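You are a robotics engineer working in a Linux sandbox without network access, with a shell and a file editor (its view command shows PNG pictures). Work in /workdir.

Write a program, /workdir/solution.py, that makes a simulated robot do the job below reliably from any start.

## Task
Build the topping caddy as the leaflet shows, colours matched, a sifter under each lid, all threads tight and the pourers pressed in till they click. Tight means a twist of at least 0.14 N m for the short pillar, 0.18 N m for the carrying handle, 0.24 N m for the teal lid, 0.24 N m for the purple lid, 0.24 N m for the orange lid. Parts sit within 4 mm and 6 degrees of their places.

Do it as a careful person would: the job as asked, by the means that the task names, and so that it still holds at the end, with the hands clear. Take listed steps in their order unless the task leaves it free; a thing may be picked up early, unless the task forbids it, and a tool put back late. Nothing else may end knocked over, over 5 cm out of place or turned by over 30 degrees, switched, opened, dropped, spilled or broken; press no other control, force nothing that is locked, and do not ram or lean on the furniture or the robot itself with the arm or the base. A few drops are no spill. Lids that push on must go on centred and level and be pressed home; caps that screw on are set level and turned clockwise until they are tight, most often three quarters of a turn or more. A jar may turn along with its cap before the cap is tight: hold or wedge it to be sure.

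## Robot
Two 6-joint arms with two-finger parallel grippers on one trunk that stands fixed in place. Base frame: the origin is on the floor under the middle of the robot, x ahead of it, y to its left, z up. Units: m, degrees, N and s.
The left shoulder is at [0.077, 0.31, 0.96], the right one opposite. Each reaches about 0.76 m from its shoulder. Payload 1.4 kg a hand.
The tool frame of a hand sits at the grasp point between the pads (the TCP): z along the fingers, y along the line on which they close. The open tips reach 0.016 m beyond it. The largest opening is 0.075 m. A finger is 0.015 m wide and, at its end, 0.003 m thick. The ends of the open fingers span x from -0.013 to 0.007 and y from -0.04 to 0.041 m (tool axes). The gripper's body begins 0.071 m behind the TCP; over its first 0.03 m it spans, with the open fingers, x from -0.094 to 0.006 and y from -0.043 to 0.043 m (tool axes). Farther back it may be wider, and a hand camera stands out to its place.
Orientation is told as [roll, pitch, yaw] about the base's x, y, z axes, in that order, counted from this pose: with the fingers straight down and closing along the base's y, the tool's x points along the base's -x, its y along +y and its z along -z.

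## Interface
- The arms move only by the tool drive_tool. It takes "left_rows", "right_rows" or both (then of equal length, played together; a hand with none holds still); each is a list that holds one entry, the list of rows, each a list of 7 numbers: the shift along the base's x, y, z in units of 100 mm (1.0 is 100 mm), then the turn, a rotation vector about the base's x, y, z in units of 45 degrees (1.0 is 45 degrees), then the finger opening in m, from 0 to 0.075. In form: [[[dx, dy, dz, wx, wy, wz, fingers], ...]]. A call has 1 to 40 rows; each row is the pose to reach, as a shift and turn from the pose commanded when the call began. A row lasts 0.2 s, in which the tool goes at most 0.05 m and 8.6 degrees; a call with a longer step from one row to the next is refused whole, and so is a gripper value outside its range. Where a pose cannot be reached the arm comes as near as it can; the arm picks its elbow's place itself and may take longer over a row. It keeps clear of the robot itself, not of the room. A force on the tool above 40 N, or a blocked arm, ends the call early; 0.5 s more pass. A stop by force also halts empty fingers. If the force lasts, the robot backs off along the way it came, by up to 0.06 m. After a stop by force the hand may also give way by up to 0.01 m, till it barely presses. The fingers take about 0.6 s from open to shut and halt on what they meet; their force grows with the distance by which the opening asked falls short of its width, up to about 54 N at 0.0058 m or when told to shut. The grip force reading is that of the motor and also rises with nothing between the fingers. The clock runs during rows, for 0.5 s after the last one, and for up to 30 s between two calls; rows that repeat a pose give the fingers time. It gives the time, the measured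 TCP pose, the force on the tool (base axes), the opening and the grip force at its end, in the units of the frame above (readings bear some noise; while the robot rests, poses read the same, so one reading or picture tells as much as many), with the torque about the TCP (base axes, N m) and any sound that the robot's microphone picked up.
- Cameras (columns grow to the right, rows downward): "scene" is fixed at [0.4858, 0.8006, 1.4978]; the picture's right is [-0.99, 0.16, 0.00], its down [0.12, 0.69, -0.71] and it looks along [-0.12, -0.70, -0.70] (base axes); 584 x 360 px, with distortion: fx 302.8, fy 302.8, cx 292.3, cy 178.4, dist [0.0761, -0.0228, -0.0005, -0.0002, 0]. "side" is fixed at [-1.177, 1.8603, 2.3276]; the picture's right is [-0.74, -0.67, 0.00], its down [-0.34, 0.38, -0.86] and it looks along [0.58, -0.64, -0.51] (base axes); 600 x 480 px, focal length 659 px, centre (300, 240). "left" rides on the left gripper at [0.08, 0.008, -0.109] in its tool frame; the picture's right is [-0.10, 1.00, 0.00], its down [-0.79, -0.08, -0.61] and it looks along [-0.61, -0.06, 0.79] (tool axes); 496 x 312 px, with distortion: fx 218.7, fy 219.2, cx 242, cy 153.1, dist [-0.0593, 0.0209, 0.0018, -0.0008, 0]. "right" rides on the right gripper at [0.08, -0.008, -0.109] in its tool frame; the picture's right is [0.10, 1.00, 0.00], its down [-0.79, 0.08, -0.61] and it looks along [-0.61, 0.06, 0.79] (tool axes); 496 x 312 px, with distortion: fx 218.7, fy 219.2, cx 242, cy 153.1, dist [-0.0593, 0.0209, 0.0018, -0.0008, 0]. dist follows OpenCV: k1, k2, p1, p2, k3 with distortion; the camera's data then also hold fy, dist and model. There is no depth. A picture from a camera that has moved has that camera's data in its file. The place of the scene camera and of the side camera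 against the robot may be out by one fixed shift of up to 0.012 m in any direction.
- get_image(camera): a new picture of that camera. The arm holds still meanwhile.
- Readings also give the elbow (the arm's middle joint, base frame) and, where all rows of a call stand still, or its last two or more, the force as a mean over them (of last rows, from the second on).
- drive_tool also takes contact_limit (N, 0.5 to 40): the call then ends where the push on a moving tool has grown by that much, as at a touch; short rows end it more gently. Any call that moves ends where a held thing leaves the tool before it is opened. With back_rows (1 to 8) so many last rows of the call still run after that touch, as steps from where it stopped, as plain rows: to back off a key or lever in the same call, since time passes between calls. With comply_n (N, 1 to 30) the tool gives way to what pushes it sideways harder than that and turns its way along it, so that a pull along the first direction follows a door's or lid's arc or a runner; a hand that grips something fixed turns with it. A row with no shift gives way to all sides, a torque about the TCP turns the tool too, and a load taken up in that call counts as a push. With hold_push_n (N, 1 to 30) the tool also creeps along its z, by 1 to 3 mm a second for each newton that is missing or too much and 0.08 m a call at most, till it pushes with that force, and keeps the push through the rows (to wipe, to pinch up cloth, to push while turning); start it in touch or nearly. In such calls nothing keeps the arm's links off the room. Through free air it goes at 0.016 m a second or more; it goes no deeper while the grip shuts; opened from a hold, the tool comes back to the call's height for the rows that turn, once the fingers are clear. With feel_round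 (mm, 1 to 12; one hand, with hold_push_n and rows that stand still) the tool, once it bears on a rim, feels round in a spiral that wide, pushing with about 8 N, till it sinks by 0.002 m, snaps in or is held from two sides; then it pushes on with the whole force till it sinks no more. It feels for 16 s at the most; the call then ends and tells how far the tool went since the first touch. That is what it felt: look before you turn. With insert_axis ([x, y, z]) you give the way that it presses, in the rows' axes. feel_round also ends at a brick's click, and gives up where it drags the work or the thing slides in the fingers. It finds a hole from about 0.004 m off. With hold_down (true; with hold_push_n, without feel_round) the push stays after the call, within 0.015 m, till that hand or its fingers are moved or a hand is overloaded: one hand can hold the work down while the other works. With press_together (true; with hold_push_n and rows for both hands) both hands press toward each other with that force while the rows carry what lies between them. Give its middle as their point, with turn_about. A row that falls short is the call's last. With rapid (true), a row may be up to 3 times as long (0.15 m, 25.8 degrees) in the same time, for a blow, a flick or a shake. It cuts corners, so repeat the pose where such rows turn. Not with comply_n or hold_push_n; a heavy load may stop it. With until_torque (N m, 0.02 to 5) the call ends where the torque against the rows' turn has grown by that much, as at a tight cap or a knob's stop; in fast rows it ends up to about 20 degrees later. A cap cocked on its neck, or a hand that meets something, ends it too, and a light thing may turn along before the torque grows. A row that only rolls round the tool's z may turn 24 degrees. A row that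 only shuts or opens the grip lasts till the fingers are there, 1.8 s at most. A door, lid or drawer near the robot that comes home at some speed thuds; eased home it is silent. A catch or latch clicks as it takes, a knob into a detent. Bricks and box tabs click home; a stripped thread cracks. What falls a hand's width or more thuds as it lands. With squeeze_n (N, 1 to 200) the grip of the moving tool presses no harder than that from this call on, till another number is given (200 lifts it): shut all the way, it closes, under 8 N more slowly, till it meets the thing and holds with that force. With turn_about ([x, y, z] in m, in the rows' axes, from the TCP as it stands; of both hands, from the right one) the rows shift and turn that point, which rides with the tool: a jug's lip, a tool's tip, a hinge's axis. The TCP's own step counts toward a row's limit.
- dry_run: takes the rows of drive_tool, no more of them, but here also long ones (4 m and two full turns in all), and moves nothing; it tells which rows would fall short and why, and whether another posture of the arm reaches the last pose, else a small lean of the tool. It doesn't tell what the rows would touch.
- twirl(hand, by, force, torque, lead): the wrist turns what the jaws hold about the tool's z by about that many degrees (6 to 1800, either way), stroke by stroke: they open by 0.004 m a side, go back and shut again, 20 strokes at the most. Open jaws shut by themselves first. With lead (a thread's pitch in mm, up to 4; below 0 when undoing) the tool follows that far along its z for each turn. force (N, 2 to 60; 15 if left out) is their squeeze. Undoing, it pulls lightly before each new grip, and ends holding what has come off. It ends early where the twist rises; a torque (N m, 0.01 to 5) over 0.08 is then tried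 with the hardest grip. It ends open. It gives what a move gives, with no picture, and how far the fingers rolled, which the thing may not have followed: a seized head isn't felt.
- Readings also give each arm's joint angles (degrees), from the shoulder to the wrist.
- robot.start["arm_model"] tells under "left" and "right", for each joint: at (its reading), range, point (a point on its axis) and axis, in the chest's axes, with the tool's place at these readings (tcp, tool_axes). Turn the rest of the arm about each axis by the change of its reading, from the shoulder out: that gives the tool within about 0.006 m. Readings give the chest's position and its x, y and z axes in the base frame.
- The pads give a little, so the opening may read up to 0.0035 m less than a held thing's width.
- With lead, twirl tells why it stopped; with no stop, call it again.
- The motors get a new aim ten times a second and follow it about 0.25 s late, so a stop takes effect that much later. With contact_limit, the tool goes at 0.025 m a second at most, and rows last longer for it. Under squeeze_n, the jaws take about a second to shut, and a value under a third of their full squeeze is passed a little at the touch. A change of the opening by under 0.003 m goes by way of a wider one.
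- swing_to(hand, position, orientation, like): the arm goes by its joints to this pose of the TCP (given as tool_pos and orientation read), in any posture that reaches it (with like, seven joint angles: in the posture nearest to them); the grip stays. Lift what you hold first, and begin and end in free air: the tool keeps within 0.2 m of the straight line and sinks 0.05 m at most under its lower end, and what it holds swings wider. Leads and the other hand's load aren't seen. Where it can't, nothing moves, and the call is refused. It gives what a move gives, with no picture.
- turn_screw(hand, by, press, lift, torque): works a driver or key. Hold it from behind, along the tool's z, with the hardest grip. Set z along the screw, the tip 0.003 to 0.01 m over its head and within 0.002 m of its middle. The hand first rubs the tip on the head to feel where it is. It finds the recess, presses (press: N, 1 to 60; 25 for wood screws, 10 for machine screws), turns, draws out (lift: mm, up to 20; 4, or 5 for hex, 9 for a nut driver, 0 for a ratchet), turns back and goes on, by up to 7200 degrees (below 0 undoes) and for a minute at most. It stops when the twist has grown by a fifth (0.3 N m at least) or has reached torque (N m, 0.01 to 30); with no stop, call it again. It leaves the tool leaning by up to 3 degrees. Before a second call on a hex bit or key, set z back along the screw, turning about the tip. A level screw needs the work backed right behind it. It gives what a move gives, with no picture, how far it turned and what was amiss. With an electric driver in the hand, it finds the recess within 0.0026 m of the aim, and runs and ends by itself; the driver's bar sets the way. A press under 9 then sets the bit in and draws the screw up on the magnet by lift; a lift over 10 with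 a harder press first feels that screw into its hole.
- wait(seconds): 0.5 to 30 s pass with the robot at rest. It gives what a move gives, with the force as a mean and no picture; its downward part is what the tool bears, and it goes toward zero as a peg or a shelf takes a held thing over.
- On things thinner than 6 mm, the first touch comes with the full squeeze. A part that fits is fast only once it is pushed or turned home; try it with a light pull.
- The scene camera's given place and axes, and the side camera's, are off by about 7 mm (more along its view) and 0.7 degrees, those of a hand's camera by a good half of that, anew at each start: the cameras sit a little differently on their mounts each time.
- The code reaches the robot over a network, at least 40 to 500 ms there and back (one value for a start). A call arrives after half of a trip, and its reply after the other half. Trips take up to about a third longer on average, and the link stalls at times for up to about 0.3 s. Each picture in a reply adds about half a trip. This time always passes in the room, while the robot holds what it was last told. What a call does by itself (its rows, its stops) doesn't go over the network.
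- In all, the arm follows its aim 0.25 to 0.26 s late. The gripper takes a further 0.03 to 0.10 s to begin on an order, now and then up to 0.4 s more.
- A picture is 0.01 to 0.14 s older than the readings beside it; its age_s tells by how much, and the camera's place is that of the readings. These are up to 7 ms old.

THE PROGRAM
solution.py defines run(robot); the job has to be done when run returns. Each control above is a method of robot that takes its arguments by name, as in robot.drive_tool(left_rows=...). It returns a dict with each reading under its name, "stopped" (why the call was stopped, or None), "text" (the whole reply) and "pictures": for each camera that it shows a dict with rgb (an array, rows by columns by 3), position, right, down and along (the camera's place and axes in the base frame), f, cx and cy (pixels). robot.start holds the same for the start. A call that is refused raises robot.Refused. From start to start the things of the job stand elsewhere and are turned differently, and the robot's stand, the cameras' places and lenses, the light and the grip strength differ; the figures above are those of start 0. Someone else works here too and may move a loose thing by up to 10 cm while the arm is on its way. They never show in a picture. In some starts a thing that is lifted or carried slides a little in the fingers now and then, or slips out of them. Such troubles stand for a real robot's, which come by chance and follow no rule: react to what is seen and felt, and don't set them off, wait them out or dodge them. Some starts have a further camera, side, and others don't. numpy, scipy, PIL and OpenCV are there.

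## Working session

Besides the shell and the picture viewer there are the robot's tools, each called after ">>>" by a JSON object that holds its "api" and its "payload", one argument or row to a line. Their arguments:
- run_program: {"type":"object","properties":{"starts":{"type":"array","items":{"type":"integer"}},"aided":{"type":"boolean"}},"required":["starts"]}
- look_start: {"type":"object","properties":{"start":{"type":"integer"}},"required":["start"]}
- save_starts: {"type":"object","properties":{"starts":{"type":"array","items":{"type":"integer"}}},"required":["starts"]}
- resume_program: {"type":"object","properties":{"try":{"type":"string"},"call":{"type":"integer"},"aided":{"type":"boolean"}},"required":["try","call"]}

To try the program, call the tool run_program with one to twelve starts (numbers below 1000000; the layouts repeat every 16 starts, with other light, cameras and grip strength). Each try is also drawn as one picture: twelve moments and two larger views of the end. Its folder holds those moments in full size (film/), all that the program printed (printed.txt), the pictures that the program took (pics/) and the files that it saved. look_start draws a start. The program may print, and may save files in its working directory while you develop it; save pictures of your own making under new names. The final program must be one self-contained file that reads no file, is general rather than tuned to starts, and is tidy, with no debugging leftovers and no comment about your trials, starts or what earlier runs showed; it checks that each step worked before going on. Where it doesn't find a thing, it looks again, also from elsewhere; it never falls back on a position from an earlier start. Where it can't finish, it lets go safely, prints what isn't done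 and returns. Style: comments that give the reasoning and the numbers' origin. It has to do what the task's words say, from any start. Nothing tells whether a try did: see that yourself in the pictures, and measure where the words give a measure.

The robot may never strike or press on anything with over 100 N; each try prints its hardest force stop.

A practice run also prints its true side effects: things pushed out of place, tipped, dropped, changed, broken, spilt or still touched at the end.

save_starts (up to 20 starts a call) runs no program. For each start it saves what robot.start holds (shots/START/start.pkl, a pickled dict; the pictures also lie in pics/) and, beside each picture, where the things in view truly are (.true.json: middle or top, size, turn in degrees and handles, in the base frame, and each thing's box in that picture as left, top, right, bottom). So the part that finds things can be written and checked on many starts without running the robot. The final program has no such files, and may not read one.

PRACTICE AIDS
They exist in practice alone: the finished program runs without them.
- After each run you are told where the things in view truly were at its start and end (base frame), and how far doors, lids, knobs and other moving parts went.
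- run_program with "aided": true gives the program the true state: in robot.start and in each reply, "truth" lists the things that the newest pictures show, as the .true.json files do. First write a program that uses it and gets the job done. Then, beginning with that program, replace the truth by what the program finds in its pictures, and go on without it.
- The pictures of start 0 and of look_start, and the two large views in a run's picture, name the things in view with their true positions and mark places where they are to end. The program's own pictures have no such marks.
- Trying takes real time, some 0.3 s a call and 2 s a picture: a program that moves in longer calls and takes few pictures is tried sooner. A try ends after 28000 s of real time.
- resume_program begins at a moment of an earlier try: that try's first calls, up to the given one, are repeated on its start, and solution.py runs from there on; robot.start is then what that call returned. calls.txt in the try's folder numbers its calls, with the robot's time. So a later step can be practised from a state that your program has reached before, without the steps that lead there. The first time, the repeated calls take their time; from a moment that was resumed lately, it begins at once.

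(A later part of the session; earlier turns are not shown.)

```bash
cd /workdir; cat src/h_skills.py
```

```text
# -------------------------------------------------------------------- skills

# A part is pinched `height` above its foot, with the point of the pads that lies `depth` beyond the TCP.
Grip = namedtuple('Grip', 'height depth width')
GRIPS = {kind: [Grip(*np.array(g) * MM) for g in grips] for kind, grips in {
    'pillar': [(19, 7, 24.5)], 'plate': [(17, 8, 30)], 'handle': [(117, 2, 31.4)],
    'cruet': [(82, 0, 46), (127, 6, 23.2)], 'pourer': [(24, 8, 25.2)], 'shaker': [(68, 0, 46)],
    'sifter': [(17.5, 9, 42)], 'lid': [(14, 6, 51.6)], 'closed shaker': [(94, 6, 51.6)]}.items()}
WEIGHTS = {'pillar': 0.3, 'plate': 1.5, 'handle': 0.4, 'cruet': 1, 'pourer': 0.1, 'shaker': 0.7, 'sifter': 0.1, 'lid': 0.1}
LEANS, TURNS = np.arange(0, 86, 7.5) * DEG, np.arange(-120, 121, 7.5) * DEG
STANDOFF = 45 * MM      # from here the hand's camera sees a part just beyond the fingertips
LIFT, HOVER = 30 * MM, 15 * MM      # a part is raised by this much, and brought this high over its entry
# A thread's drag grows over its last 30 degrees, to about 0.12 N m over the asked twist; then comes a hard stop.
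SPARE_TWIST = 0.1       # over the asked twist: the reading holds 0.04 N m of friction and 0.03 of noise
STOP_TWIST = 0.23       # and this much over it is only read at the stop
LONGEST_THREAD = 2600 * DEG     # 4 mm at a pitch of 1 mm, a turn to find its start, and half as much again
TOUCH = 1.5             # N: enough to keep a part down on its seat, too little to shift the base
PLAY = 14 * MM          # the fingers open this much wider than a part
# Where on the bench the cameras look for parts.
STATIONS = {'left': [(0.50, 0.06), (0.39, 0.20), (0.39, 0.32), (0.40, 0.45), (0.58, 0.38)],
            'right': [(0.50, 0.06), (0.39, -0.10), (0.38, -0.22), (0.39, -0.33), (0.55, -0.26), (0.67, -0.12), (0.67, -0.28)]}
SIGHTS = np.array([(0, 58), (30, 48), (-30, 62), (50, 40), (-50, 40)]) * DEG     # heading and elevation, round by round

Hold = namedtuple('Hold', 'arm grip lean heading')


def hold_pose(hold, foot, turn=0.0):
    """The tool pose in which a hand holds an upright part whose foot is at that point."""
    T = hand_pose(foot + Z * hold.grip.height, hold.heading + turn, hold.lean)
    return shifted(T, -hold.grip.depth * T[:3, 2])


def backed_off(T, way=STANDOFF):
    """T drawn back halfway between straight up and along the fingers."""
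    return shifted(T, way * unit(Z - T[:3, 2]))


def opening(grip):
    return min(grip.width + PLAY, OPEN)


def strokes(comfort):
    """For each of TURNS, how far the hand can go on clockwise from there."""
    runs = np.zeros(len(TURNS))
    for i in range(1, len(TURNS)):
        runs[i] = (runs[i - 1] + TURNS[i] - TURNS[i - 1]) * (min(comfort[i - 1], comfort[i]) > 0.3)
    return runs


class Seat(namedtuple('Seat', 'parent at rest entry play torque')):
    """Where a part's foot belongs on its parent. It comes to lie `rest` above that before it is screwed
    or pressed home; `entry` above it, the two are just clear of each other. It goes in from `play` to the side."""

    def world(self, above=0.0):
        return (self.parent.world() if self.parent else pose()) @ pose(self.at + Z * above)

    def offset(self, part):
        """The part's foot in the seat's frame."""
        return apply(inverse(self.world()), part.world()[:3, 3])


class Worker(Mover):
    """Picks parts up and brings them to their seats."""

    def glance(self, arm, point, *wishes, **more):
        """Looks at a point, if the camera can get there."""
        with suppress(NoWay):
            return self.look_at(arm, point, *wishes, **more)
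        return {}

    def nearer_arm(self, point):
        return self.left if point[1] > 0.03 else self.right

    def survey(self):
        """Looks over the bench until each part has been seen from two places. A part that got lost
        is looked for first where it was."""
        for turn, elevation in SIGHTS:
            for arm in self.arms:
                lost = [p.world()[:2, 3] for p in self.missing() if p.sightings and self.nearer_arm(p.middle()) is arm]
                for x, y in lost:
                    if self.missing():
                        self.glance(arm, (x, y, TABLE + 0.03), 0.33, turn, elevation)
                self.confirm(arm, turn)
            for arm in self.arms:
                for x, y in STATIONS[arm.side]:
                    if self.missing():
                        self.glance(arm, (x, y, TABLE + 0.03), 0.28, turn, elevation)
                self.confirm(arm, turn)
            if all(p.known and p.sightings > 1 for p in self.parts):
                return
        raise Trouble('not found: ' + ', '.join(p.name for p in self.parts if not p.known or p.sightings < 2))

    def confirm(self, arm, turn):
        """Takes a closer look at the parts on this arm's side that have been seen only once."""
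        for part in self.parts:
            if part.known and part.sightings < 2 and self.nearer_arm(part.middle()) is arm:
                if not self.glance(arm, part.middle(), 0.2 + part.shape.size / 2, turn + 15 * DEG, ignore=[part]).get(part):
                    part.known = False
        self.park(arm)

    def comfort(self, arm, paths, width, ignore, support):
        """For paths (n, steps, 4, 4): 1 where all along there is room to spare, down to 0 where there is none."""
        q = arm.solve(paths)
        score = np.minimum(arm.room(q).min(1) / (10 * DEG), 1)
        for step in range(paths.shape[1]):
            ok = score > 0
            if ok.any():
                score[ok] = np.minimum(score[ok], self.clearance(arm, q[ok, step], width, ignore, support) / (12 * MM))
        return score

    def holds_at(self, arm, grip, part, foot, rise, support):
        """The comfort of each hold (lean, turn) on a part at `foot` that is to rise or sink by `rise`."""
        T = [hold_pose(Hold(arm, grip, lean, arm.bearing(foot) + turn), foot) for lean in LEANS for turn in TURNS]
        paths = np.array([[S, shifted(S, Z * rise), backed_off(S, STANDOFF / 2), backed_off(S)] for S in T])
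        score = self.comfort(arm, paths, opening(grip), self.family(part) + [self.other(arm)], support).reshape(len(LEANS), -1)
        return score - (score > 0) * 0.03 * (TURNS / (60 * DEG)) ** 2

    def rise(self, part):
        """How far a part has to be lifted to be free."""
        return max(LIFT, part.seat.entry + HOVER - part.seat.offset(part)[2]) if part.parent else LIFT

    def plan(self, part, seat):
        """The best holds, for taking a part and for setting it on its seat, and their score. Both have the same lean."""
        best, foot, goal = (0, None, None), part.world()[:3, 3], seat.world()[:3, 3]
        kind = 'closed shaker' if self.family(part)[-1].shape.kind == 'lid' and part.shape.kind == 'shaker' else part.shape.kind
        for arm, grip in product(self.arms, GRIPS[kind]):
            take = self.holds_at(arm, grip, part, foot, self.rise(part), part.parent or self.rack)
            if take.max() <= 0:
                continue
            give = self.holds_at(arm, grip, part, goal, seat.entry + HOVER, seat.parent)
            for i, lean in enumerate(LEANS):
                pairs, runs = np.minimum(take[i][:, None], give[i]), strokes(give[i])
                turn = arm.bearing(goal) + TURNS - (arm.bearing(foot) + TURNS)[:, None]
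                if part is self.plate:      # it has to arrive with its holes over the pockets
                    pairs[np.abs(wrap(turn + yaw_of(part.world()) - yaw_of(seat.world()), np.pi)) > 4 * DEG] = 0
                if seat.torque:             # the thread should catch in the first stroke
                    pairs = pairs * np.minimum(runs / (90 * DEG), 1) ** 0.5
                a, b = np.unravel_index(pairs.argmax(), pairs.shape)
                # The hand's own camera judges a fit best at a middling lean. What has failed before counts less.
                score = pairs[a, b] * (1 - 0.2 * ((lean - 33 * DEG) / (40 * DEG)) ** 2)
                score *= 0.6 ** sum(h.arm is arm and abs(h.lean - lean) < 10 * DEG for h in part.tried)
                if score > best[0]:
                    best = (score, Hold(arm, grip, lean, arm.bearing(foot) + TURNS[a]),
                            Hold(arm, grip, lean, arm.bearing(goal) + TURNS[b]))
        self.note('plan', part, *best)  # DEV
        return best

    def fingers(self, arm, width, **options):
        """Opens or shuts the fingers without moving the arm."""
        return self.send(arm, [arm.command], width, **options)

    def grasp(self, hold, part):
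        """Shuts the hand on a part, which the pads centre and square up between them."""
        arm, grip = hold.arm, hold.grip
        self.fingers(arm, 0.0)
        if not -5 * MM < arm.width - grip.width < 2 * MM:
            raise Trouble(f'the fingers closed to {arm.width / MM:.0f} mm on the {part.name}')

    def take_over(self, hold, part):
        """From now on the part rides with the hand, its axis midway between the pads."""
        arm, grip = hold.arm, hold.grip
        part.hand_over(arm, np.r_[0.4 * MM, 3 * MM, 0.4 * MM, 2 * DEG, 0.5 * DEG, 2 * DEG])
        axis = part.local[:3, 2]
        J = np.zeros((2, len(self.belief.cov)))
        J[:, part.slot] = lever(axis * grip.height)[1], lever(axis)[1] - np.eye(6)[1]
        self.belief.observe(J, -np.array([apply(part.local, Z * grip.height)[1], axis[1]]), [0.25 * MM, 0.3 * DEG])
        arm.held, arm.pinch, arm.load = part, arm.width, WEIGHTS[part.shape.kind]

    def allow_slip(self, arm, scale):
        """A held part may slide along the pads, mostly downward, and swing between them."""
        swing = lever(arm.held.local[:3, 3] - Z * 6 * MM) @ np.r_[0, 0, 0, Y]
        modes = np.array([np.r_[arm.world()[2, :3], 0, 0, 0] * MM, swing * 0.8 * DEG, np.eye(6)[0] * 0.2 * MM, np.eye(6)[2] * 0.2 * MM])
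        self.belief.cov[arm.held.slot, arm.held.slot] += scale ** 2 * modes.T @ modes

    def check_held(self, arm, eye=None):
        """Looks at the held part, and again with more doubt if it is not as it was. Gives what was seen."""
        for scale in (1, 6):
            self.allow_slip(arm, scale)
            seen = self.look(eye or arm, [arm.held])
            if seen[arm.held] is not False:
                break
        return seen

    def approach(self, hold, part):
        """Brings the open hand to a part, makes sure by sight that it is still there, and shuts the fingers on it."""
        arm = hold.arm
        part.tried.append(hold)
        self.park(self.other(arm))
        self.travel(arm, backed_off(hold_pose(hold, part.world()[:3, 3])), opening(hold.grip))
        seen = self.look(arm, self.family(part))
        if not any(seen.get(p) for p in self.family(part.bottom())):
            part.known = part.parent is not None
            raise Trouble(f'the {part.name} is not where it was')
        T = hold_pose(hold, part.world()[:3, 3])
        self.glide(arm, backed_off(T, 25 * MM))
        self.glide(arm, T, 0.04)
        self.settle(arm, T, 1.6 * MM)
        self.grasp(hold, part)

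    def pick(self, hold, part):
        arm, rise = hold.arm, self.rise(part)
        self.approach(hold, part)
        arm.origin = hold, part.world()
        self.take_over(hold, part)
        self.glide(arm, shifted(arm.world(), Z * rise), 0.04)

    def tool_for(self, part, seat, heading):
        """The tool pose that puts the held part at `seat`, turned about its axis to suit the hand's heading."""
        T = seat @ inverse(part.local)
        turn = wrap(heading - heading_of(T))
        if part is self.plate:
            turn -= wrap(turn, np.pi)
        return turned(T, seat[:3, 3], seat[:3, 2] * turn)

    def doubt(self, part, seat):
        """How unsure it is where the part's foot is over its seat: the largest spread, and its heading."""
        spreads, ways = np.linalg.eigh(self.covariance(part, seat.parent)[:2, :2])
        return np.sqrt(spreads[1]), np.arctan2(ways[1, 1], ways[0, 1])

    def line_up(self, hold, part, seat, least_views):
        """Lines the held part up over its seat. A camera tells little along its line of sight, so if need be
        the other hand's camera goes to look across the way that is least sure."""
        arm, watcher = hold.arm, self.other(hold.arm)
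        caddy, point = self.family(self.base), seat.world(seat.entry + 5 * MM)[:3, 3]
        seen = self.check_held(arm)
        there = any(seen.get(p) for p in caddy)
        for views in range(3):
            doubt, way = self.doubt(part, seat)
            self.note('doubt', doubt, way)  # DEV
            if there and views >= least_views and doubt < seat.play * 0.6:
                break
            seen = self.glance(watcher, point, 0.18, way + np.pi / 2 - watcher.bearing(point), 30 * DEG,
                               ignore=[part, seat.parent], radius=min(part.shape.radius, 25 * MM))
            there = there or any(seen.get(p) for p in caddy)
            if self.doubt(part, seat)[0] > 0.9 * doubt:     # another look from there would not help
                break
        self.park(watcher)      # the robot would not let the holding wrist sink close by it
        if not there:
            raise Trouble('the caddy is not where it was')
        T = self.tool_for(part, seat.world(seat.entry + 4 * MM), hold.heading)
        self.glide(arm, T, 0.03)
        self.settle(arm, T, min(seat.play * 0.7, 1.2 * MM))

    def stir(self, arm, T, radius):
        """Presses lightly while the hand spirals out from T and back, so that a part on a rim finds its hole."""
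        t = np.linspace(0, 1, 38)[1:, None]
        spiral = radius * np.minimum(t / 0.8, (1 - t) / 0.2) * (X * np.cos(8 * np.pi * t) + Y * np.sin(8 * np.pi * t))
        self.drive(arm, arm.solve([shifted(T, v) for v in spiral]), wrench=np.r_[-Z * TOUCH, 0, 0, 0])

    def lower(self, hold, part, seat):
        """Lets the part down in short steps, so that it never bears hard on a rim. True if it got all the way."""
        arm, top = hold.arm, seat.entry + 4 * MM
        for height in np.linspace(top, seat.rest, int((top - seat.rest) / (13 * MM)) + 2)[1:]:
            self.glide(arm, self.tool_for(part, seat.world(height - 3 * MM), hold.heading), 0.025, wrench=np.zeros(6))
            for radius in (3 * MM, 5.5 * MM, None):
                self.note('lowered', arm, part, seat, height)  # DEV
                above = seat.offset(part)[2]
                if above < height + 2.2 * MM:
                    break
                if not radius:
                    return False
                self.stir(arm, self.tool_for(part, seat.world(above - 1.5 * MM), hold.heading), radius)
        return True

    def insert(self, hold, part, seat):
        """Carries the held part to its seat and lets it down there. If it stays on a rim, it is lifted and aimed anew."""
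        arm = hold.arm
        self.travel(arm, self.tool_for(part, seat.world(seat.entry + HOVER), hold.heading))
        for attempt in range(4):
            self.line_up(hold, part, seat, attempt > 0)
            if self.lower(hold, part, seat):
                return self.set_in(arm, seat)
            self.glide(arm, self.tool_for(part, seat.world(seat.entry + 8 * MM), hold.heading), 0.03)
            self.belief.loosen(part.slot, spread(1, 1, 0.5, 0.5))
            self.belief.loosen(seat.parent.slot, spread(1, 0.1, 0.1, 0.3))
        raise Trouble(f'the {part.name} does not go in')

    def set_in(self, arm, seat):
        """The held part has got down to its seat, which from here on tells where it is."""
        part, across = arm.held, seat.play / MM / 3
        self.belief.observe(part.relative_jacobian(seat.parent)[:3], seat.world(seat.rest)[:3, 3] - part.world()[:3, 3],
                            spread(2 * across, 2, 0, 0)[:3])
        yaw = yaw_of(inverse(seat.world()) @ part.world())
        # It sinks by `rest` as it is fastened, and turns if it has a thread.
        part.put(seat.parent, upright(seat.at + Z * seat.rest / 2, yaw), spread(across, 0.3 + seat.rest / MM / 4, 0.4, 15 if seat.torque else 2))
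        part.seat, arm.held = seat, None

    def open_hand(self, hold):
        """Stops pushing, so that the arm will not spring off, and opens the fingers."""
        arm = hold.arm
        arm.load = 0.0
        self.glide(arm, arm.world(), wrench=np.zeros(6))
        self.fingers(arm, opening(hold.grip))

    def wind(self, arm, axis, angle, speed, wrench, lead_in=0, **options):
        """Turns the hand about the upright through the point `axis`, at `speed` (rad/s), after `lead_in` rows at rest."""
        n = int(abs(angle) / (speed * ROW)) + 1
        poses = [turned(arm.world(), axis, Z * angle * t) for t in np.r_[[0] * lead_in, np.arange(1, n + 1) / n, 1, 1]]
        return self.drive(arm, arm.solve(poses), wrench=wrench, **options)

    def stroke(self, hold, part):
        """The hold from which the hand can turn the seated part farthest, and the heading at which it ends."""
        arm, foot = hold.arm, part.world()[:3, 3]
        comfort = self.holds_at(arm, hold.grip, part, foot, 0, part.parent)
        runs = np.minimum([strokes(row) for row in comfort], 135 * DEG)
        i, k = np.unravel_index(np.argmax(runs - 0.5 * np.abs(LEANS - hold.lean)[:, None] - 0.05 * np.abs(TURNS - runs / 2)), runs.shape)
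        if not runs[i, k]:
            raise Trouble(f'there is no room to turn the {part.name}')
        start = arm.bearing(foot) + TURNS[k]
        return hold._replace(lean=LEANS[i], heading=start), start - runs[i, k]

    def feel(self, hold, part):
        """The soft arm gives way to a seated part until the pads are centred on it, which tells where its axis is."""
        arm, up = hold.arm, part.world()[:3, 2] * hold.grip.height
        across, way = arm.world()[:3, 1], part.world()[:3, 3] + up - arm.world()[:3, 3]
        self.belief.loosen((part.parent if part.shape.kind == 'lid' else self.base).slot, spread(0.5, 0, 0, 0.2))
        J = across @ (lever(up) @ part.relative_jacobian(arm))[:3]
        self.belief.observe(J[None], np.array([-way @ across]), [0.5 * MM])
        self.note('feel', way @ across)  # DEV

    def regrip(self, hold, part):
        arm = hold.arm
        self.open_hand(hold)
        self.glide(arm, hold_pose(hold, part.world()[:3, 3]), 0.09)
        self.grasp(hold, part)
        self.feel(hold, part)

    def tighten(self, arm, part, end):
        """Turns on in short steps till the thread is at its stop. False if it still runs or the stroke ends."""
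        twist, firm, begun = 0.0, 0, heading_of(arm.world())
        while wrap(heading_of(arm.world()) - end) > 0 and wrap(begun - heading_of(arm.world())) < 60 * DEG:
            step = (6 if twist < part.seat.torque + SPARE_TWIST else 4) * DEG
            reply = self.wind(arm, part.world()[:3, 3], -step, 20 * DEG, np.r_[0, 0, 0, 0, 0, -max(twist, 0)])
            twist = reply[arm.side + '_ft_torque'][2]
            self.note('twist', arm, part, twist)  # DEV
            firm += twist > part.seat.torque + SPARE_TWIST
            if twist > part.seat.torque + STOP_TWIST or firm > 4:
                return True
        return False

    def first_stroke(self, hold, part):
        """The heading up to which the hand can turn a seated part as it holds it now."""
        arm, foot = hold.arm, part.world()[:3, 3]
        comfort = self.holds_at(arm, hold.grip, part, foot, 0, part.parent)[np.argmin(np.abs(LEANS - hold.lean))]
        return hold.heading - strokes(comfort)[np.argmin(np.abs(TURNS + arm.bearing(foot) - hold.heading))]

    def screw(self, hold, part, end, next_stroke, push=TOUCH):
        """Turns a part clockwise, stroke by stroke, until it is tight. The first stroke ends at the heading `end`."""
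        arm, run = hold.arm, 0.0
        while run < LONGEST_THREAD:
            run += max(wrap(heading_of(arm.world()) - end), 45 * DEG)
            while wrap(heading_of(arm.world()) - end) > 8 * DEG:
                reply = self.wind(arm, part.world()[:3, 3], wrap(end - heading_of(arm.world())), 35 * DEG,
                                  np.r_[0, 0, -push, 0, 0, 0], until_torque=0.2)
                self.note('stroke', arm, part)  # DEV
                self.feel(hold, part)
                if not reply['stopped']:
                    break
                if self.tighten(arm, part, end):
                    self.fasten(part)
                    return hold
            hold, end = next_stroke
            self.regrip(hold, part)
        raise Trouble(f'the {part.name} does not get tight')

    def fasten(self, part):
        part.put(part.parent, pose(part.seat.at), spread(0.3, 0.3, 0.3, 15))
        part.fast = True

    def leave(self, hold, part):
        """Lets go of a part, draws back and looks at it."""
        self.open_hand(hold)
        self.belief.loosen(part.bottom().slot, spread(1, 0, 0, 0.5))
        self.glide(hold.arm, backed_off(hold.arm.world()))
        return self.look(hold.arm, self.family(part))

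    def set_down(self, hold, part, T):
        """Stands the held part on the bench or in the rack, at the pose T."""
        arm = hold.arm
        self.travel(arm, self.tool_for(part, shifted(T, Z * LIFT), hold.heading))
        self.check_held(arm)
        self.settle(arm, self.tool_for(part, shifted(T, Z * 20 * MM), hold.heading))
        self.glide(arm, self.tool_for(part, shifted(T, -Z * 3 * MM), hold.heading), 0.025, wrench=np.zeros(6))
        part.put(None, upright(np.r_[part.world()[:2, 3], T[2, 3]], yaw_of(part.world())), spread(4, 0.3, 0.2, 3))
        arm.held = None
        self.leave(hold, part)

    def stage(self, part, seat):
        """Moves a part to a free spot from which it can be taken to its seat."""
        here = part.local
        spots = np.array([(x, y, TABLE) for x in np.arange(0.35, 0.6, 0.04) for y in np.arange(-0.36, 0.4, 0.04)])
        gaps = np.min([p.shape.footprint(apply(inverse(p.world()), spots)) for p in self.things() if p is not part], 0)
        for spot in spots[np.argsort(np.abs(spots[:, 1]) / 4 - np.minimum(gaps, 0.08))[:8]]:
            part.local = pose(spot)
            onward = self.plan(part, seat)[0]
            part.local = here
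            score, take, give = self.plan(part, Seat(None, spot, 0, LIFT - HOVER, 0, 0)) if onward else (0, None, None)
            if score:
                self.pick(take, part)
                return self.set_down(give, part, pose(spot))
        raise Trouble(f'neither arm can take the {part.name} to its place')

    def let_go(self, arm):
        """Frees a hand, whatever it was doing. What it holds goes back to where it came from."""
        part = arm.held
        if part and part.seat:
            self.insert(arm.origin[0], part, part.seat)
        elif part:
            return self.set_down(arm.origin[0], part, arm.origin[1])
        arm.load = 0.0
        if self.clearance(arm, arm.posture()[None])[0] < MARGIN:
            self.glide(arm, arm.world(), wrench=np.zeros(6))
            if arm.aim < arm.width - MM:
                self.fingers(arm, min(arm.width + PLAY, OPEN))
            with suppress(NoWay):
                self.glide(arm, backed_off(arm.world()), 0.04)
```

```bash
cd /workdir; cat src/i_job.py
```

```text
# ----------------------------------------------------------------------- job

# Where the base is drawn to (x, y, turn). There both arms reach every pocket, with room to turn the lids.
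WORK_PLACE = np.array([0.43, -0.03, -103 * DEG])
SLIDE = 3.0             # N that it takes to slide the base while the hand bears half of its 5 N weight
LID_PUSH = np.array([4.0, 9.0])     # N along the fingers and down: then a shaker stays put while its thread runs
LID_RUN = 680 * DEG     # how far a lid turns before it is snug
FOOT_GRIP = Grip(16 * MM, 6 * MM, 45.4 * MM)    # so low on a shaker, one hand leaves the other room at the lid
# The hand at the lid turns through this much. Its heading stays 120 to 240 degrees from that of the hand
# at the foot, which keeps the two 12 mm apart.
LAST_STROKE = 50 * DEG
FACINGS = np.array([170, 190, 205, 220, 240]) * DEG
TRIES = 5               # at each step
Meeting = namedtuple('Meeting', 'foot heading facing')
# `seat` gives the part's seat when the time has come; `on_the_way` is done while it is in the air, `finish` once it lies there.
Step = namedtuple('Step', 'part seat finish on_the_way', defaults=(None, None))


class Undone(Trouble):
    """The step before this one has to be done again."""


def seat_mm(parent, at, rest, entry, play, torque=0.0):
    return Seat(parent, np.array(at) * MM, rest * MM, entry * MM, play * MM, torque)


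class Job(Worker):
    """The leaflet's steps, in its order."""

    done = 0        # how many of them

    def pocket(self, colour):
        """A jar is aimed midway between its pocket and the plate's hole over it."""
        pocket = np.r_[POCKETS[colour], POCKET_FLOOR] * MM
        holes = apply(self.plate.local, np.c_[HOLES, np.zeros(len(HOLES))])[:, :2]
        hole = holes[np.linalg.norm(holes - pocket[:2], axis=1).argmin()]
        return seat_mm(self.base, np.r_[(pocket[:2] + hole) / 2, pocket[2]] / MM, 0, 43, 3)

    def steps(self):
        """Heights are in mm, from the parts' models; the twists are those that the task asks for."""
        def on(*seat):
            return lambda: seat_mm(*seat)

        def pocket(colour):
            return lambda: self.pocket(colour)

        # The middle jar of a row goes in first, while there is room on both sides of it.
        oils, spices = ('red', 'green', 'yellow'), ('purple', 'orange', 'teal')
        yield Step(self.pillar, on(self.base, (0, 0, 24.3), 4, 10, 1.2, 0.14), self.screw_pillar)
        yield Step(self.plate, on(self.base, (0, 0, 50.3), 0, 31, 1.6))
        yield Step(self.handle, on(self.plate, (0, 0, 22), 4, 9, 1.2, 0.18), self.screw_handle)
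        for c in oils:
            yield Step(self.cruets[c], pocket(c))
        for c in oils:
            yield Step(self.pourers[c], on(self.cruets[c], (0, 0, 120.6), 9, 14, 2), self.press)
        for c in spices:
            yield Step(self.shakers[c], pocket(c))
        for c, sifter in zip(spices, self.sifters):
            yield Step(sifter, on(self.shakers[c], (0, 0, 79.4), 0, 8, 1.6))
        # A shaker spins in its pocket long before its lid is tight, and there is no room there for a second hand.
        # So the lid is run down in place, and the shaker is lifted out for the last twist and put back.
        for c in spices:
            yield Step(self.lids[c], on(self.shakers[c], (0, 0, 80), 3.5, 18, 1.6, 0.24), self.run_down)
            yield Step(self.shakers[c], pocket(c), on_the_way=self.tighten_aloft)

    def base_gaps(self, places):
        """For places (x, y, turn) of the base, how far it would be from all else."""
        others = np.vstack([apply(p.world(), p.shape.skin) for p in self.things() if p.bottom() is not self.base])
        others = np.unique(np.round(others[:, :2] / (4 * MM)), axis=0) * 4 * MM @ [1, 1j]
        gaps = []
        for x, y, turn in places:
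            local = (others - complex(x, y)) * np.exp(-1j * turn)
            gaps.append(np.hypot(*np.maximum(np.abs([local.real, local.imag]) - BOARD[0, :, None] * MM, 0)).min())
        return np.array(gaps)

    def way_to_work(self):
        """Poses over which the base slides, clear of all else, to a place near WORK_PLACE."""
        now = np.r_[self.base.world()[:2, 3], WORK_PLACE[2] + wrap(yaw_of(self.base.world()) - WORK_PLACE[2])]
        step = np.array([10 * MM, 10 * MM, 4 * DEG])
        low, high = np.minimum(now, WORK_PLACE) - step * [3, 4, 5], np.maximum(now, WORK_PLACE) + step * [3, 4, 9]
        places = np.array([now, *product(*map(np.arange, low, high, step))])
        gaps = self.base_gaps(places)
        free = gaps >= min(gaps[0], 7 * MM)
        places, gaps = places[free], gaps[free]
        a, b = KDTree(places / step).query_pairs(1.8, output_type='ndarray').T
        cost = np.linalg.norm((places[a] - places[b]) / step, axis=1) * (1 + (20 * MM / (np.minimum(gaps[a], gaps[b]) + MM)) ** 2)
        far, before = dijkstra(csr_matrix((cost, (a, b)), (len(places),) * 2), directed=False, indices=0, return_predecessors=True)
        miss = (((places - WORK_PLACE) / [25 * MM, 35 * MM, 12 * DEG]) ** 2).sum(1)
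        path = [np.argmin(miss + (np.maximum(22 * MM - gaps, 0) / (9 * MM)) ** 2 + 0.005 * far)]
        while path[0]:
            path.insert(0, before[path[0]])
        way = []
        while len(path) > 1:        # each leg goes straight as far as that is about as safe
            leg = next(n for n in range(len(path) - 1, 0, -1) if n == 1 or self.base_gaps(
                np.linspace(places[path[0]], places[path[n]], n + 1)).min() > min(gaps[path[:n + 1]].min() - 2 * MM, 14 * MM))
            path = path[leg:]
            way.append(upright(np.r_[places[path[0], :2], TABLE], places[path[0], 2]))
        return way

    def slide(self, hold, goal):
        """Slides the base by its pillar, checking by sight how far it has come."""
        arm = hold.arm
        turn = wrap(yaw_of(goal) - yaw_of(self.base.world()))
        feet = apply(self.base.world(), self.pillar.seat.at), apply(goal, self.pillar.seat.at)
        holds = [hold._replace(lean=lean, heading=arm.bearing(feet[0]) + t) for lean in LEANS[:8] for t in TURNS]
        paths = np.array([between(hold_pose(h, feet[0]), hold_pose(h, feet[1], turn), np.linspace(0, 1, 4)) for h in holds])
        score = self.comfort(arm, paths, hold.grip.width, [self.other(arm), self.base, self.pillar], None)
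        hold = holds[np.argmax(score - [0.2 * abs(h.lean - hold.lean) + 0.1 * abs(wrap(h.heading - hold.heading)) for h in holds])]
        if score.max() <= 0:
            raise NoWay('the hand cannot slide the base')
        self.regrip(hold, self.pillar)
        for _ in range(4):
            base, before = self.base.world(), arm.world()
            d = difference(goal, base)
            self.note('drag', d)  # DEV
            if length(d[:2]) < 4 * MM and abs(d[5]) < 3 * DEG:
                break
            d[2:5] = 0
            # Sliding and turning share the friction, which acts about 80 mm from the middle.
            way = unit(np.r_[d[:2], 0.08 * d[5]]) * SLIDE
            self.glide(arm, nudged(base, d) @ inverse(base) @ before, 0.04, wrench=np.r_[way[:2], 2.5, 0, 0, 0.08 * way[2]])
            self.glide(arm, arm.world(), wrench=np.zeros(6))
            moved = arm.world() @ inverse(before) @ base
            middle = apply(moved, self.pillar.seat.at + Z * hold.grip.height)
            self.base.put(None, upright(np.r_[middle[:2], TABLE], yaw_of(moved)), spread(4, 0.3, 0.2, 8))
            if not self.look(arm, [self.base]).get(self.base):
                raise Trouble('the base did not follow the hand')
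        return hold._replace(heading=heading_of(arm.world()))

    def screw_in(self, hold, part):
        self.feel(hold, part)
        return self.screw(hold, part, self.first_stroke(hold, part), self.stroke(hold, part))

    def screw_pillar(self, hold, pillar):
        """Once it is tight, the pillar serves as a knob by which to slide the base to the work place."""
        hold = self.screw_in(hold, pillar)
        self.checkpoint('tight', hold)  # DEV
        for goal in self.way_to_work():
            hold = self.slide(hold, goal)
        # The slide may have eased the pillar off its stop, and then the handle would turn it with the plate.
        hold, end = self.stroke(hold, pillar)
        self.regrip(hold, pillar)
        if not self.tighten(hold.arm, pillar, end):
            raise Trouble('the pillar came loose')
        self.belief.loosen(self.base.slot, spread(1, 0, 0, 3))
        return hold

    def screw_handle(self, hold, handle):
        hold = self.screw_in(hold, handle)
        for part in (self.base, self.plate):
            self.belief.loosen(part.slot, spread(0.3, 0, 0, 2))
        return hold

    def press(self, hold, pourer):
        """Presses a pourer in, harder and harder (N) till it has snapped, and once more."""
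        arm = hold.arm
        for push in (3, 6, 9, 12):
            snapped = self.snaps
            self.drive(arm, arm.solve([arm.world()] * 3), wrench=np.r_[0, 0, -push, 0, 0, 0])
            self.note('press', arm, pourer, pourer.seat, push)  # DEV
            if snapped and push > 3:
                self.fasten(pourer)
                return hold
        raise Trouble(f'the {pourer.name} does not snap in')

    def run_down(self, hold, lid):
        """Runs a lid down its thread while the shaker stands in its pocket."""
        self.parts = [p for p in self.parts if p is lid or p.parent is not lid.parent]      # the sifter is out of sight now
        self.feel(hold, lid)
        arm, end, next_stroke, run = hold.arm, self.first_stroke(hold, lid), self.stroke(hold, lid), 0.0
        for _ in range(30):
            begun = heading_of(arm.world())
            if wrap(begun - end) > 8 * DEG:
                ahead = rot(Z * (begun + wrap(end - begun) / 2)) @ X
                self.wind(arm, lid.world()[:3, 3], wrap(end - begun), 35 * DEG, np.r_[LID_PUSH @ [ahead, -Z], 0, 0, 0], 2)
                self.note('stroke', arm, lid)  # DEV
                run += wrap(begun - heading_of(arm.world()))
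            if run > LID_RUN:
                break
            hold, end = next_stroke
            self.regrip(hold, lid)
        lid.put(lid.parent, pose(lid.seat.at), spread(0.3, 0.5, 0.3, 15))
        return hold

    def meeting(self, hold, shaker):
        """Where the shaker can hang by its lid, as low as may be, for the other hand to take it by the foot."""
        arm, helper = hold.arm, self.other(hold.arm)
        options = [Meeting(np.array([x, y, TABLE + z]), -helper.sign * heading * DEG, facing) for z, heading, x, y, facing in product(
            (0.13, 0.16, 0.19, 0.22, 0.25), (105, 90, 75, 60), (0.33, 0.36, 0.39), (-0.08, -0.04, 0, 0.04, 0.08), FACINGS)]
        ignore = self.family(shaker) + self.arms
        low = [hold_pose(Hold(helper, FOOT_GRIP, np.pi / 2, m.heading), m.foot) for m in options]
        score = self.comfort(helper, np.array([[T, shifted(T, -STANDOFF * T[:3, 2])] for T in low]), opening(FOOT_GRIP), ignore, None)
        high = [[hold_pose(hold._replace(heading=m.heading + m.facing - a), m.foot) for a in (0, LAST_STROKE)] for m in options]
        score = np.minimum(score, self.comfort(arm, np.array(high), opening(hold.grip), ignore, None))
        for p in self.things():
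            if p not in ignore:
                gaps = p.shape.distance(apply(inverse(p.world()), np.array([m.foot for m in options]))) - shaker.shape.radius
                score = np.minimum(score, gaps / MARGIN)
        best = np.argmax(score - (score > 0) * [m.foot[2] - TABLE + 0.2 * abs(m.facing - np.pi - LAST_STROKE / 2) for m in options]
                         + (score > 0))
        self.note('meeting', score[best], options[best])  # DEV
        if score[best] <= 0:
            raise Trouble(f'there is no room for both hands on the {shaker.name}')
        return options[best]

    def tighten_aloft(self, whole, shaker):
        """One hand has lifted the shaker by its lid; the other holds its foot against the last twist."""
        arm, helper, lid = whole.arm, self.other(whole.arm), self.family(shaker)[-1]
        if lid.fast:
            return
        meeting = self.meeting(whole, shaker)
        top = whole._replace(grip=GRIPS['lid'][0], heading=meeting.heading + meeting.facing)
        low, end = Hold(helper, FOOT_GRIP, np.pi / 2, meeting.heading), top.heading - LAST_STROKE
        self.travel(arm, self.tool_for(shaker, pose(meeting.foot), top.heading))
        T = hold_pose(low, shaker.world()[:3, 3])
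        self.travel(helper, shifted(T, -STANDOFF * T[:3, 2]), opening(FOOT_GRIP))
        seen = self.check_held(arm, helper)
        if seen[shaker] is False and self.check_held(arm)[shaker] is False:
            lid.hand_over(arm, spread(0.3, 0.3, 0.3, 0))
            shaker.put(self.base, pose(shaker.seat.at), spread(1, 0.3, 0.4, 15))
            arm.held, arm.origin = lid, (arm.origin[0]._replace(grip=top.grip), None)
            raise Undone(f'the {shaker.name} does not hang from its lid')
        try:
            T = hold_pose(low, shaker.world()[:3, 3])
            self.glide(helper, T, 0.04)
            self.settle(helper, T)
            self.grasp(low, shaker)
            self.take_over(low, shaker)
            arm.held, arm.load = None, 0.0
            self.checkpoint('both', (top, end, whole, low))  # DEV
            self.screw(top, lid, end, (top, end), 0.0)
        finally:
            if helper.held:
                self.glide(arm, arm.world(), wrench=np.zeros(6))
                self.grasp(top, lid)
                self.take_over(whole, shaker)
                helper.held = None
            self.open_hand(low)
            self.glide(helper, shifted(helper.world(), -STANDOFF * helper.world()[:3, 2]))
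        self.check_held(arm, helper)
        self.park(helper)

    def check_seated(self, part, seen):
        """A part that is not fastened has to be seen on its seat."""
        for turn in (0, 40 * DEG):
            if not any(seen.get(p) for p in self.family(part)):
                self.belief.loosen(part.slot, spread(2, 3, 2, 5))
                seen = self.glance(self.nearer_arm(part.middle()), part.middle(), 0.2 + part.shape.size / 2, turn, ignore=self.family(part))
        if not any(seen.get(p) for p in self.family(part)):
            raise Trouble(f'the {part.name} is not on its seat')
        # The task allows 4 mm and 6 degrees. The jars only pass the plate if it is turned by under 2 degrees.
        askew = part is self.plate and abs(wrap(yaw_of(part.local), np.pi)) > 1.5 * DEG
        if askew or length(part.seat.offset(part)) > 4 * MM or tilt_of(part.local) > 5 * DEG:
            raise Trouble(f'the {part.name} does not sit right')

    def fit(self, step):
        """Does a step, or what is left of it."""
        part, seat = step.part, step.seat()
        score, take, hold = self.plan(part, seat)
        if not score and not part.seat:
            self.stage(part, seat)
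            score, take, hold = self.plan(part, seat)
        if not score:
            raise Trouble(f'neither arm can get at the {part.name}')
        if part.seat and step.finish:
            self.approach(hold, part)
        else:
            self.pick(take, part)
            if step.on_the_way:
                step.on_the_way(hold, part)
            self.insert(hold, part, seat)
        self.checkpoint('in', hold)  # DEV
        if step.finish:
            hold = step.finish(hold, part)
        seen = self.leave(hold, part)
        if not step.finish:
            self.check_seated(part, seen)

    def free_hands(self):
        for arm in sorted(self.arms, key=lambda a: a.held is not None):
            self.let_go(arm)
            with suppress(NoWay):
                self.park(arm)

    def recover(self):
        """Frees the hands, makes sure of the caddy's place, and finds whatever is lost."""
        self.free_hands()
        self.belief.loosen(self.base.slot, spread(3, 0, 0, 3))
        for turn in (0, 30 * DEG, -30 * DEG):
            seen = self.glance(self.nearer_arm(self.base.middle()), self.base.middle(), 0.33, turn, ignore=self.family(self.base))
            if seen.get(self.base) or seen.get(self.plate) and self.plate.seat:
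                break
        else:
            self.base.known = False
        self.survey()

    def build(self):
        """Works through the steps. Where one goes wrong, the scene is looked over and the step is taken up again."""
        steps, troubles, shaken = list(self.steps()), Counter(), False
        self.survey()
        self.checkpoint('survey')  # DEV
        while self.done < len(steps):
            step = steps[self.done]
            try:
                if shaken:
                    self.recover()
                self.fit(step)
            except Trouble as trouble:
                troubles[step] += 1
                if troubles[step] == TRIES:
                    raise
                print(f'{trouble}; trying again')
                self.note('trouble', trouble)  # DEV
                self.done, shaken = self.done - isinstance(trouble, Undone), True
            else:
                self.done, shaken, self.snaps, step.part.tried = self.done + 1, False, 0, []
                self.note('done', step.part)  # DEV

    def checkpoint(self, *what):  # DEV
        pass  # DEV


def run(robot):
    job = Job(robot)
    try:
        job.build()
        print('the caddy is built')
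    except Trouble as trouble:
        print(f'giving up: {trouble}')
        print('not done:', ', '.join(dict.fromkeys(step.part.name for step in list(job.steps())[job.done:])))
    for _ in range(3):
        try:
            return job.free_hands()
        except Trouble as trouble:
            print(f'could not get the hands clear: {trouble}')
```

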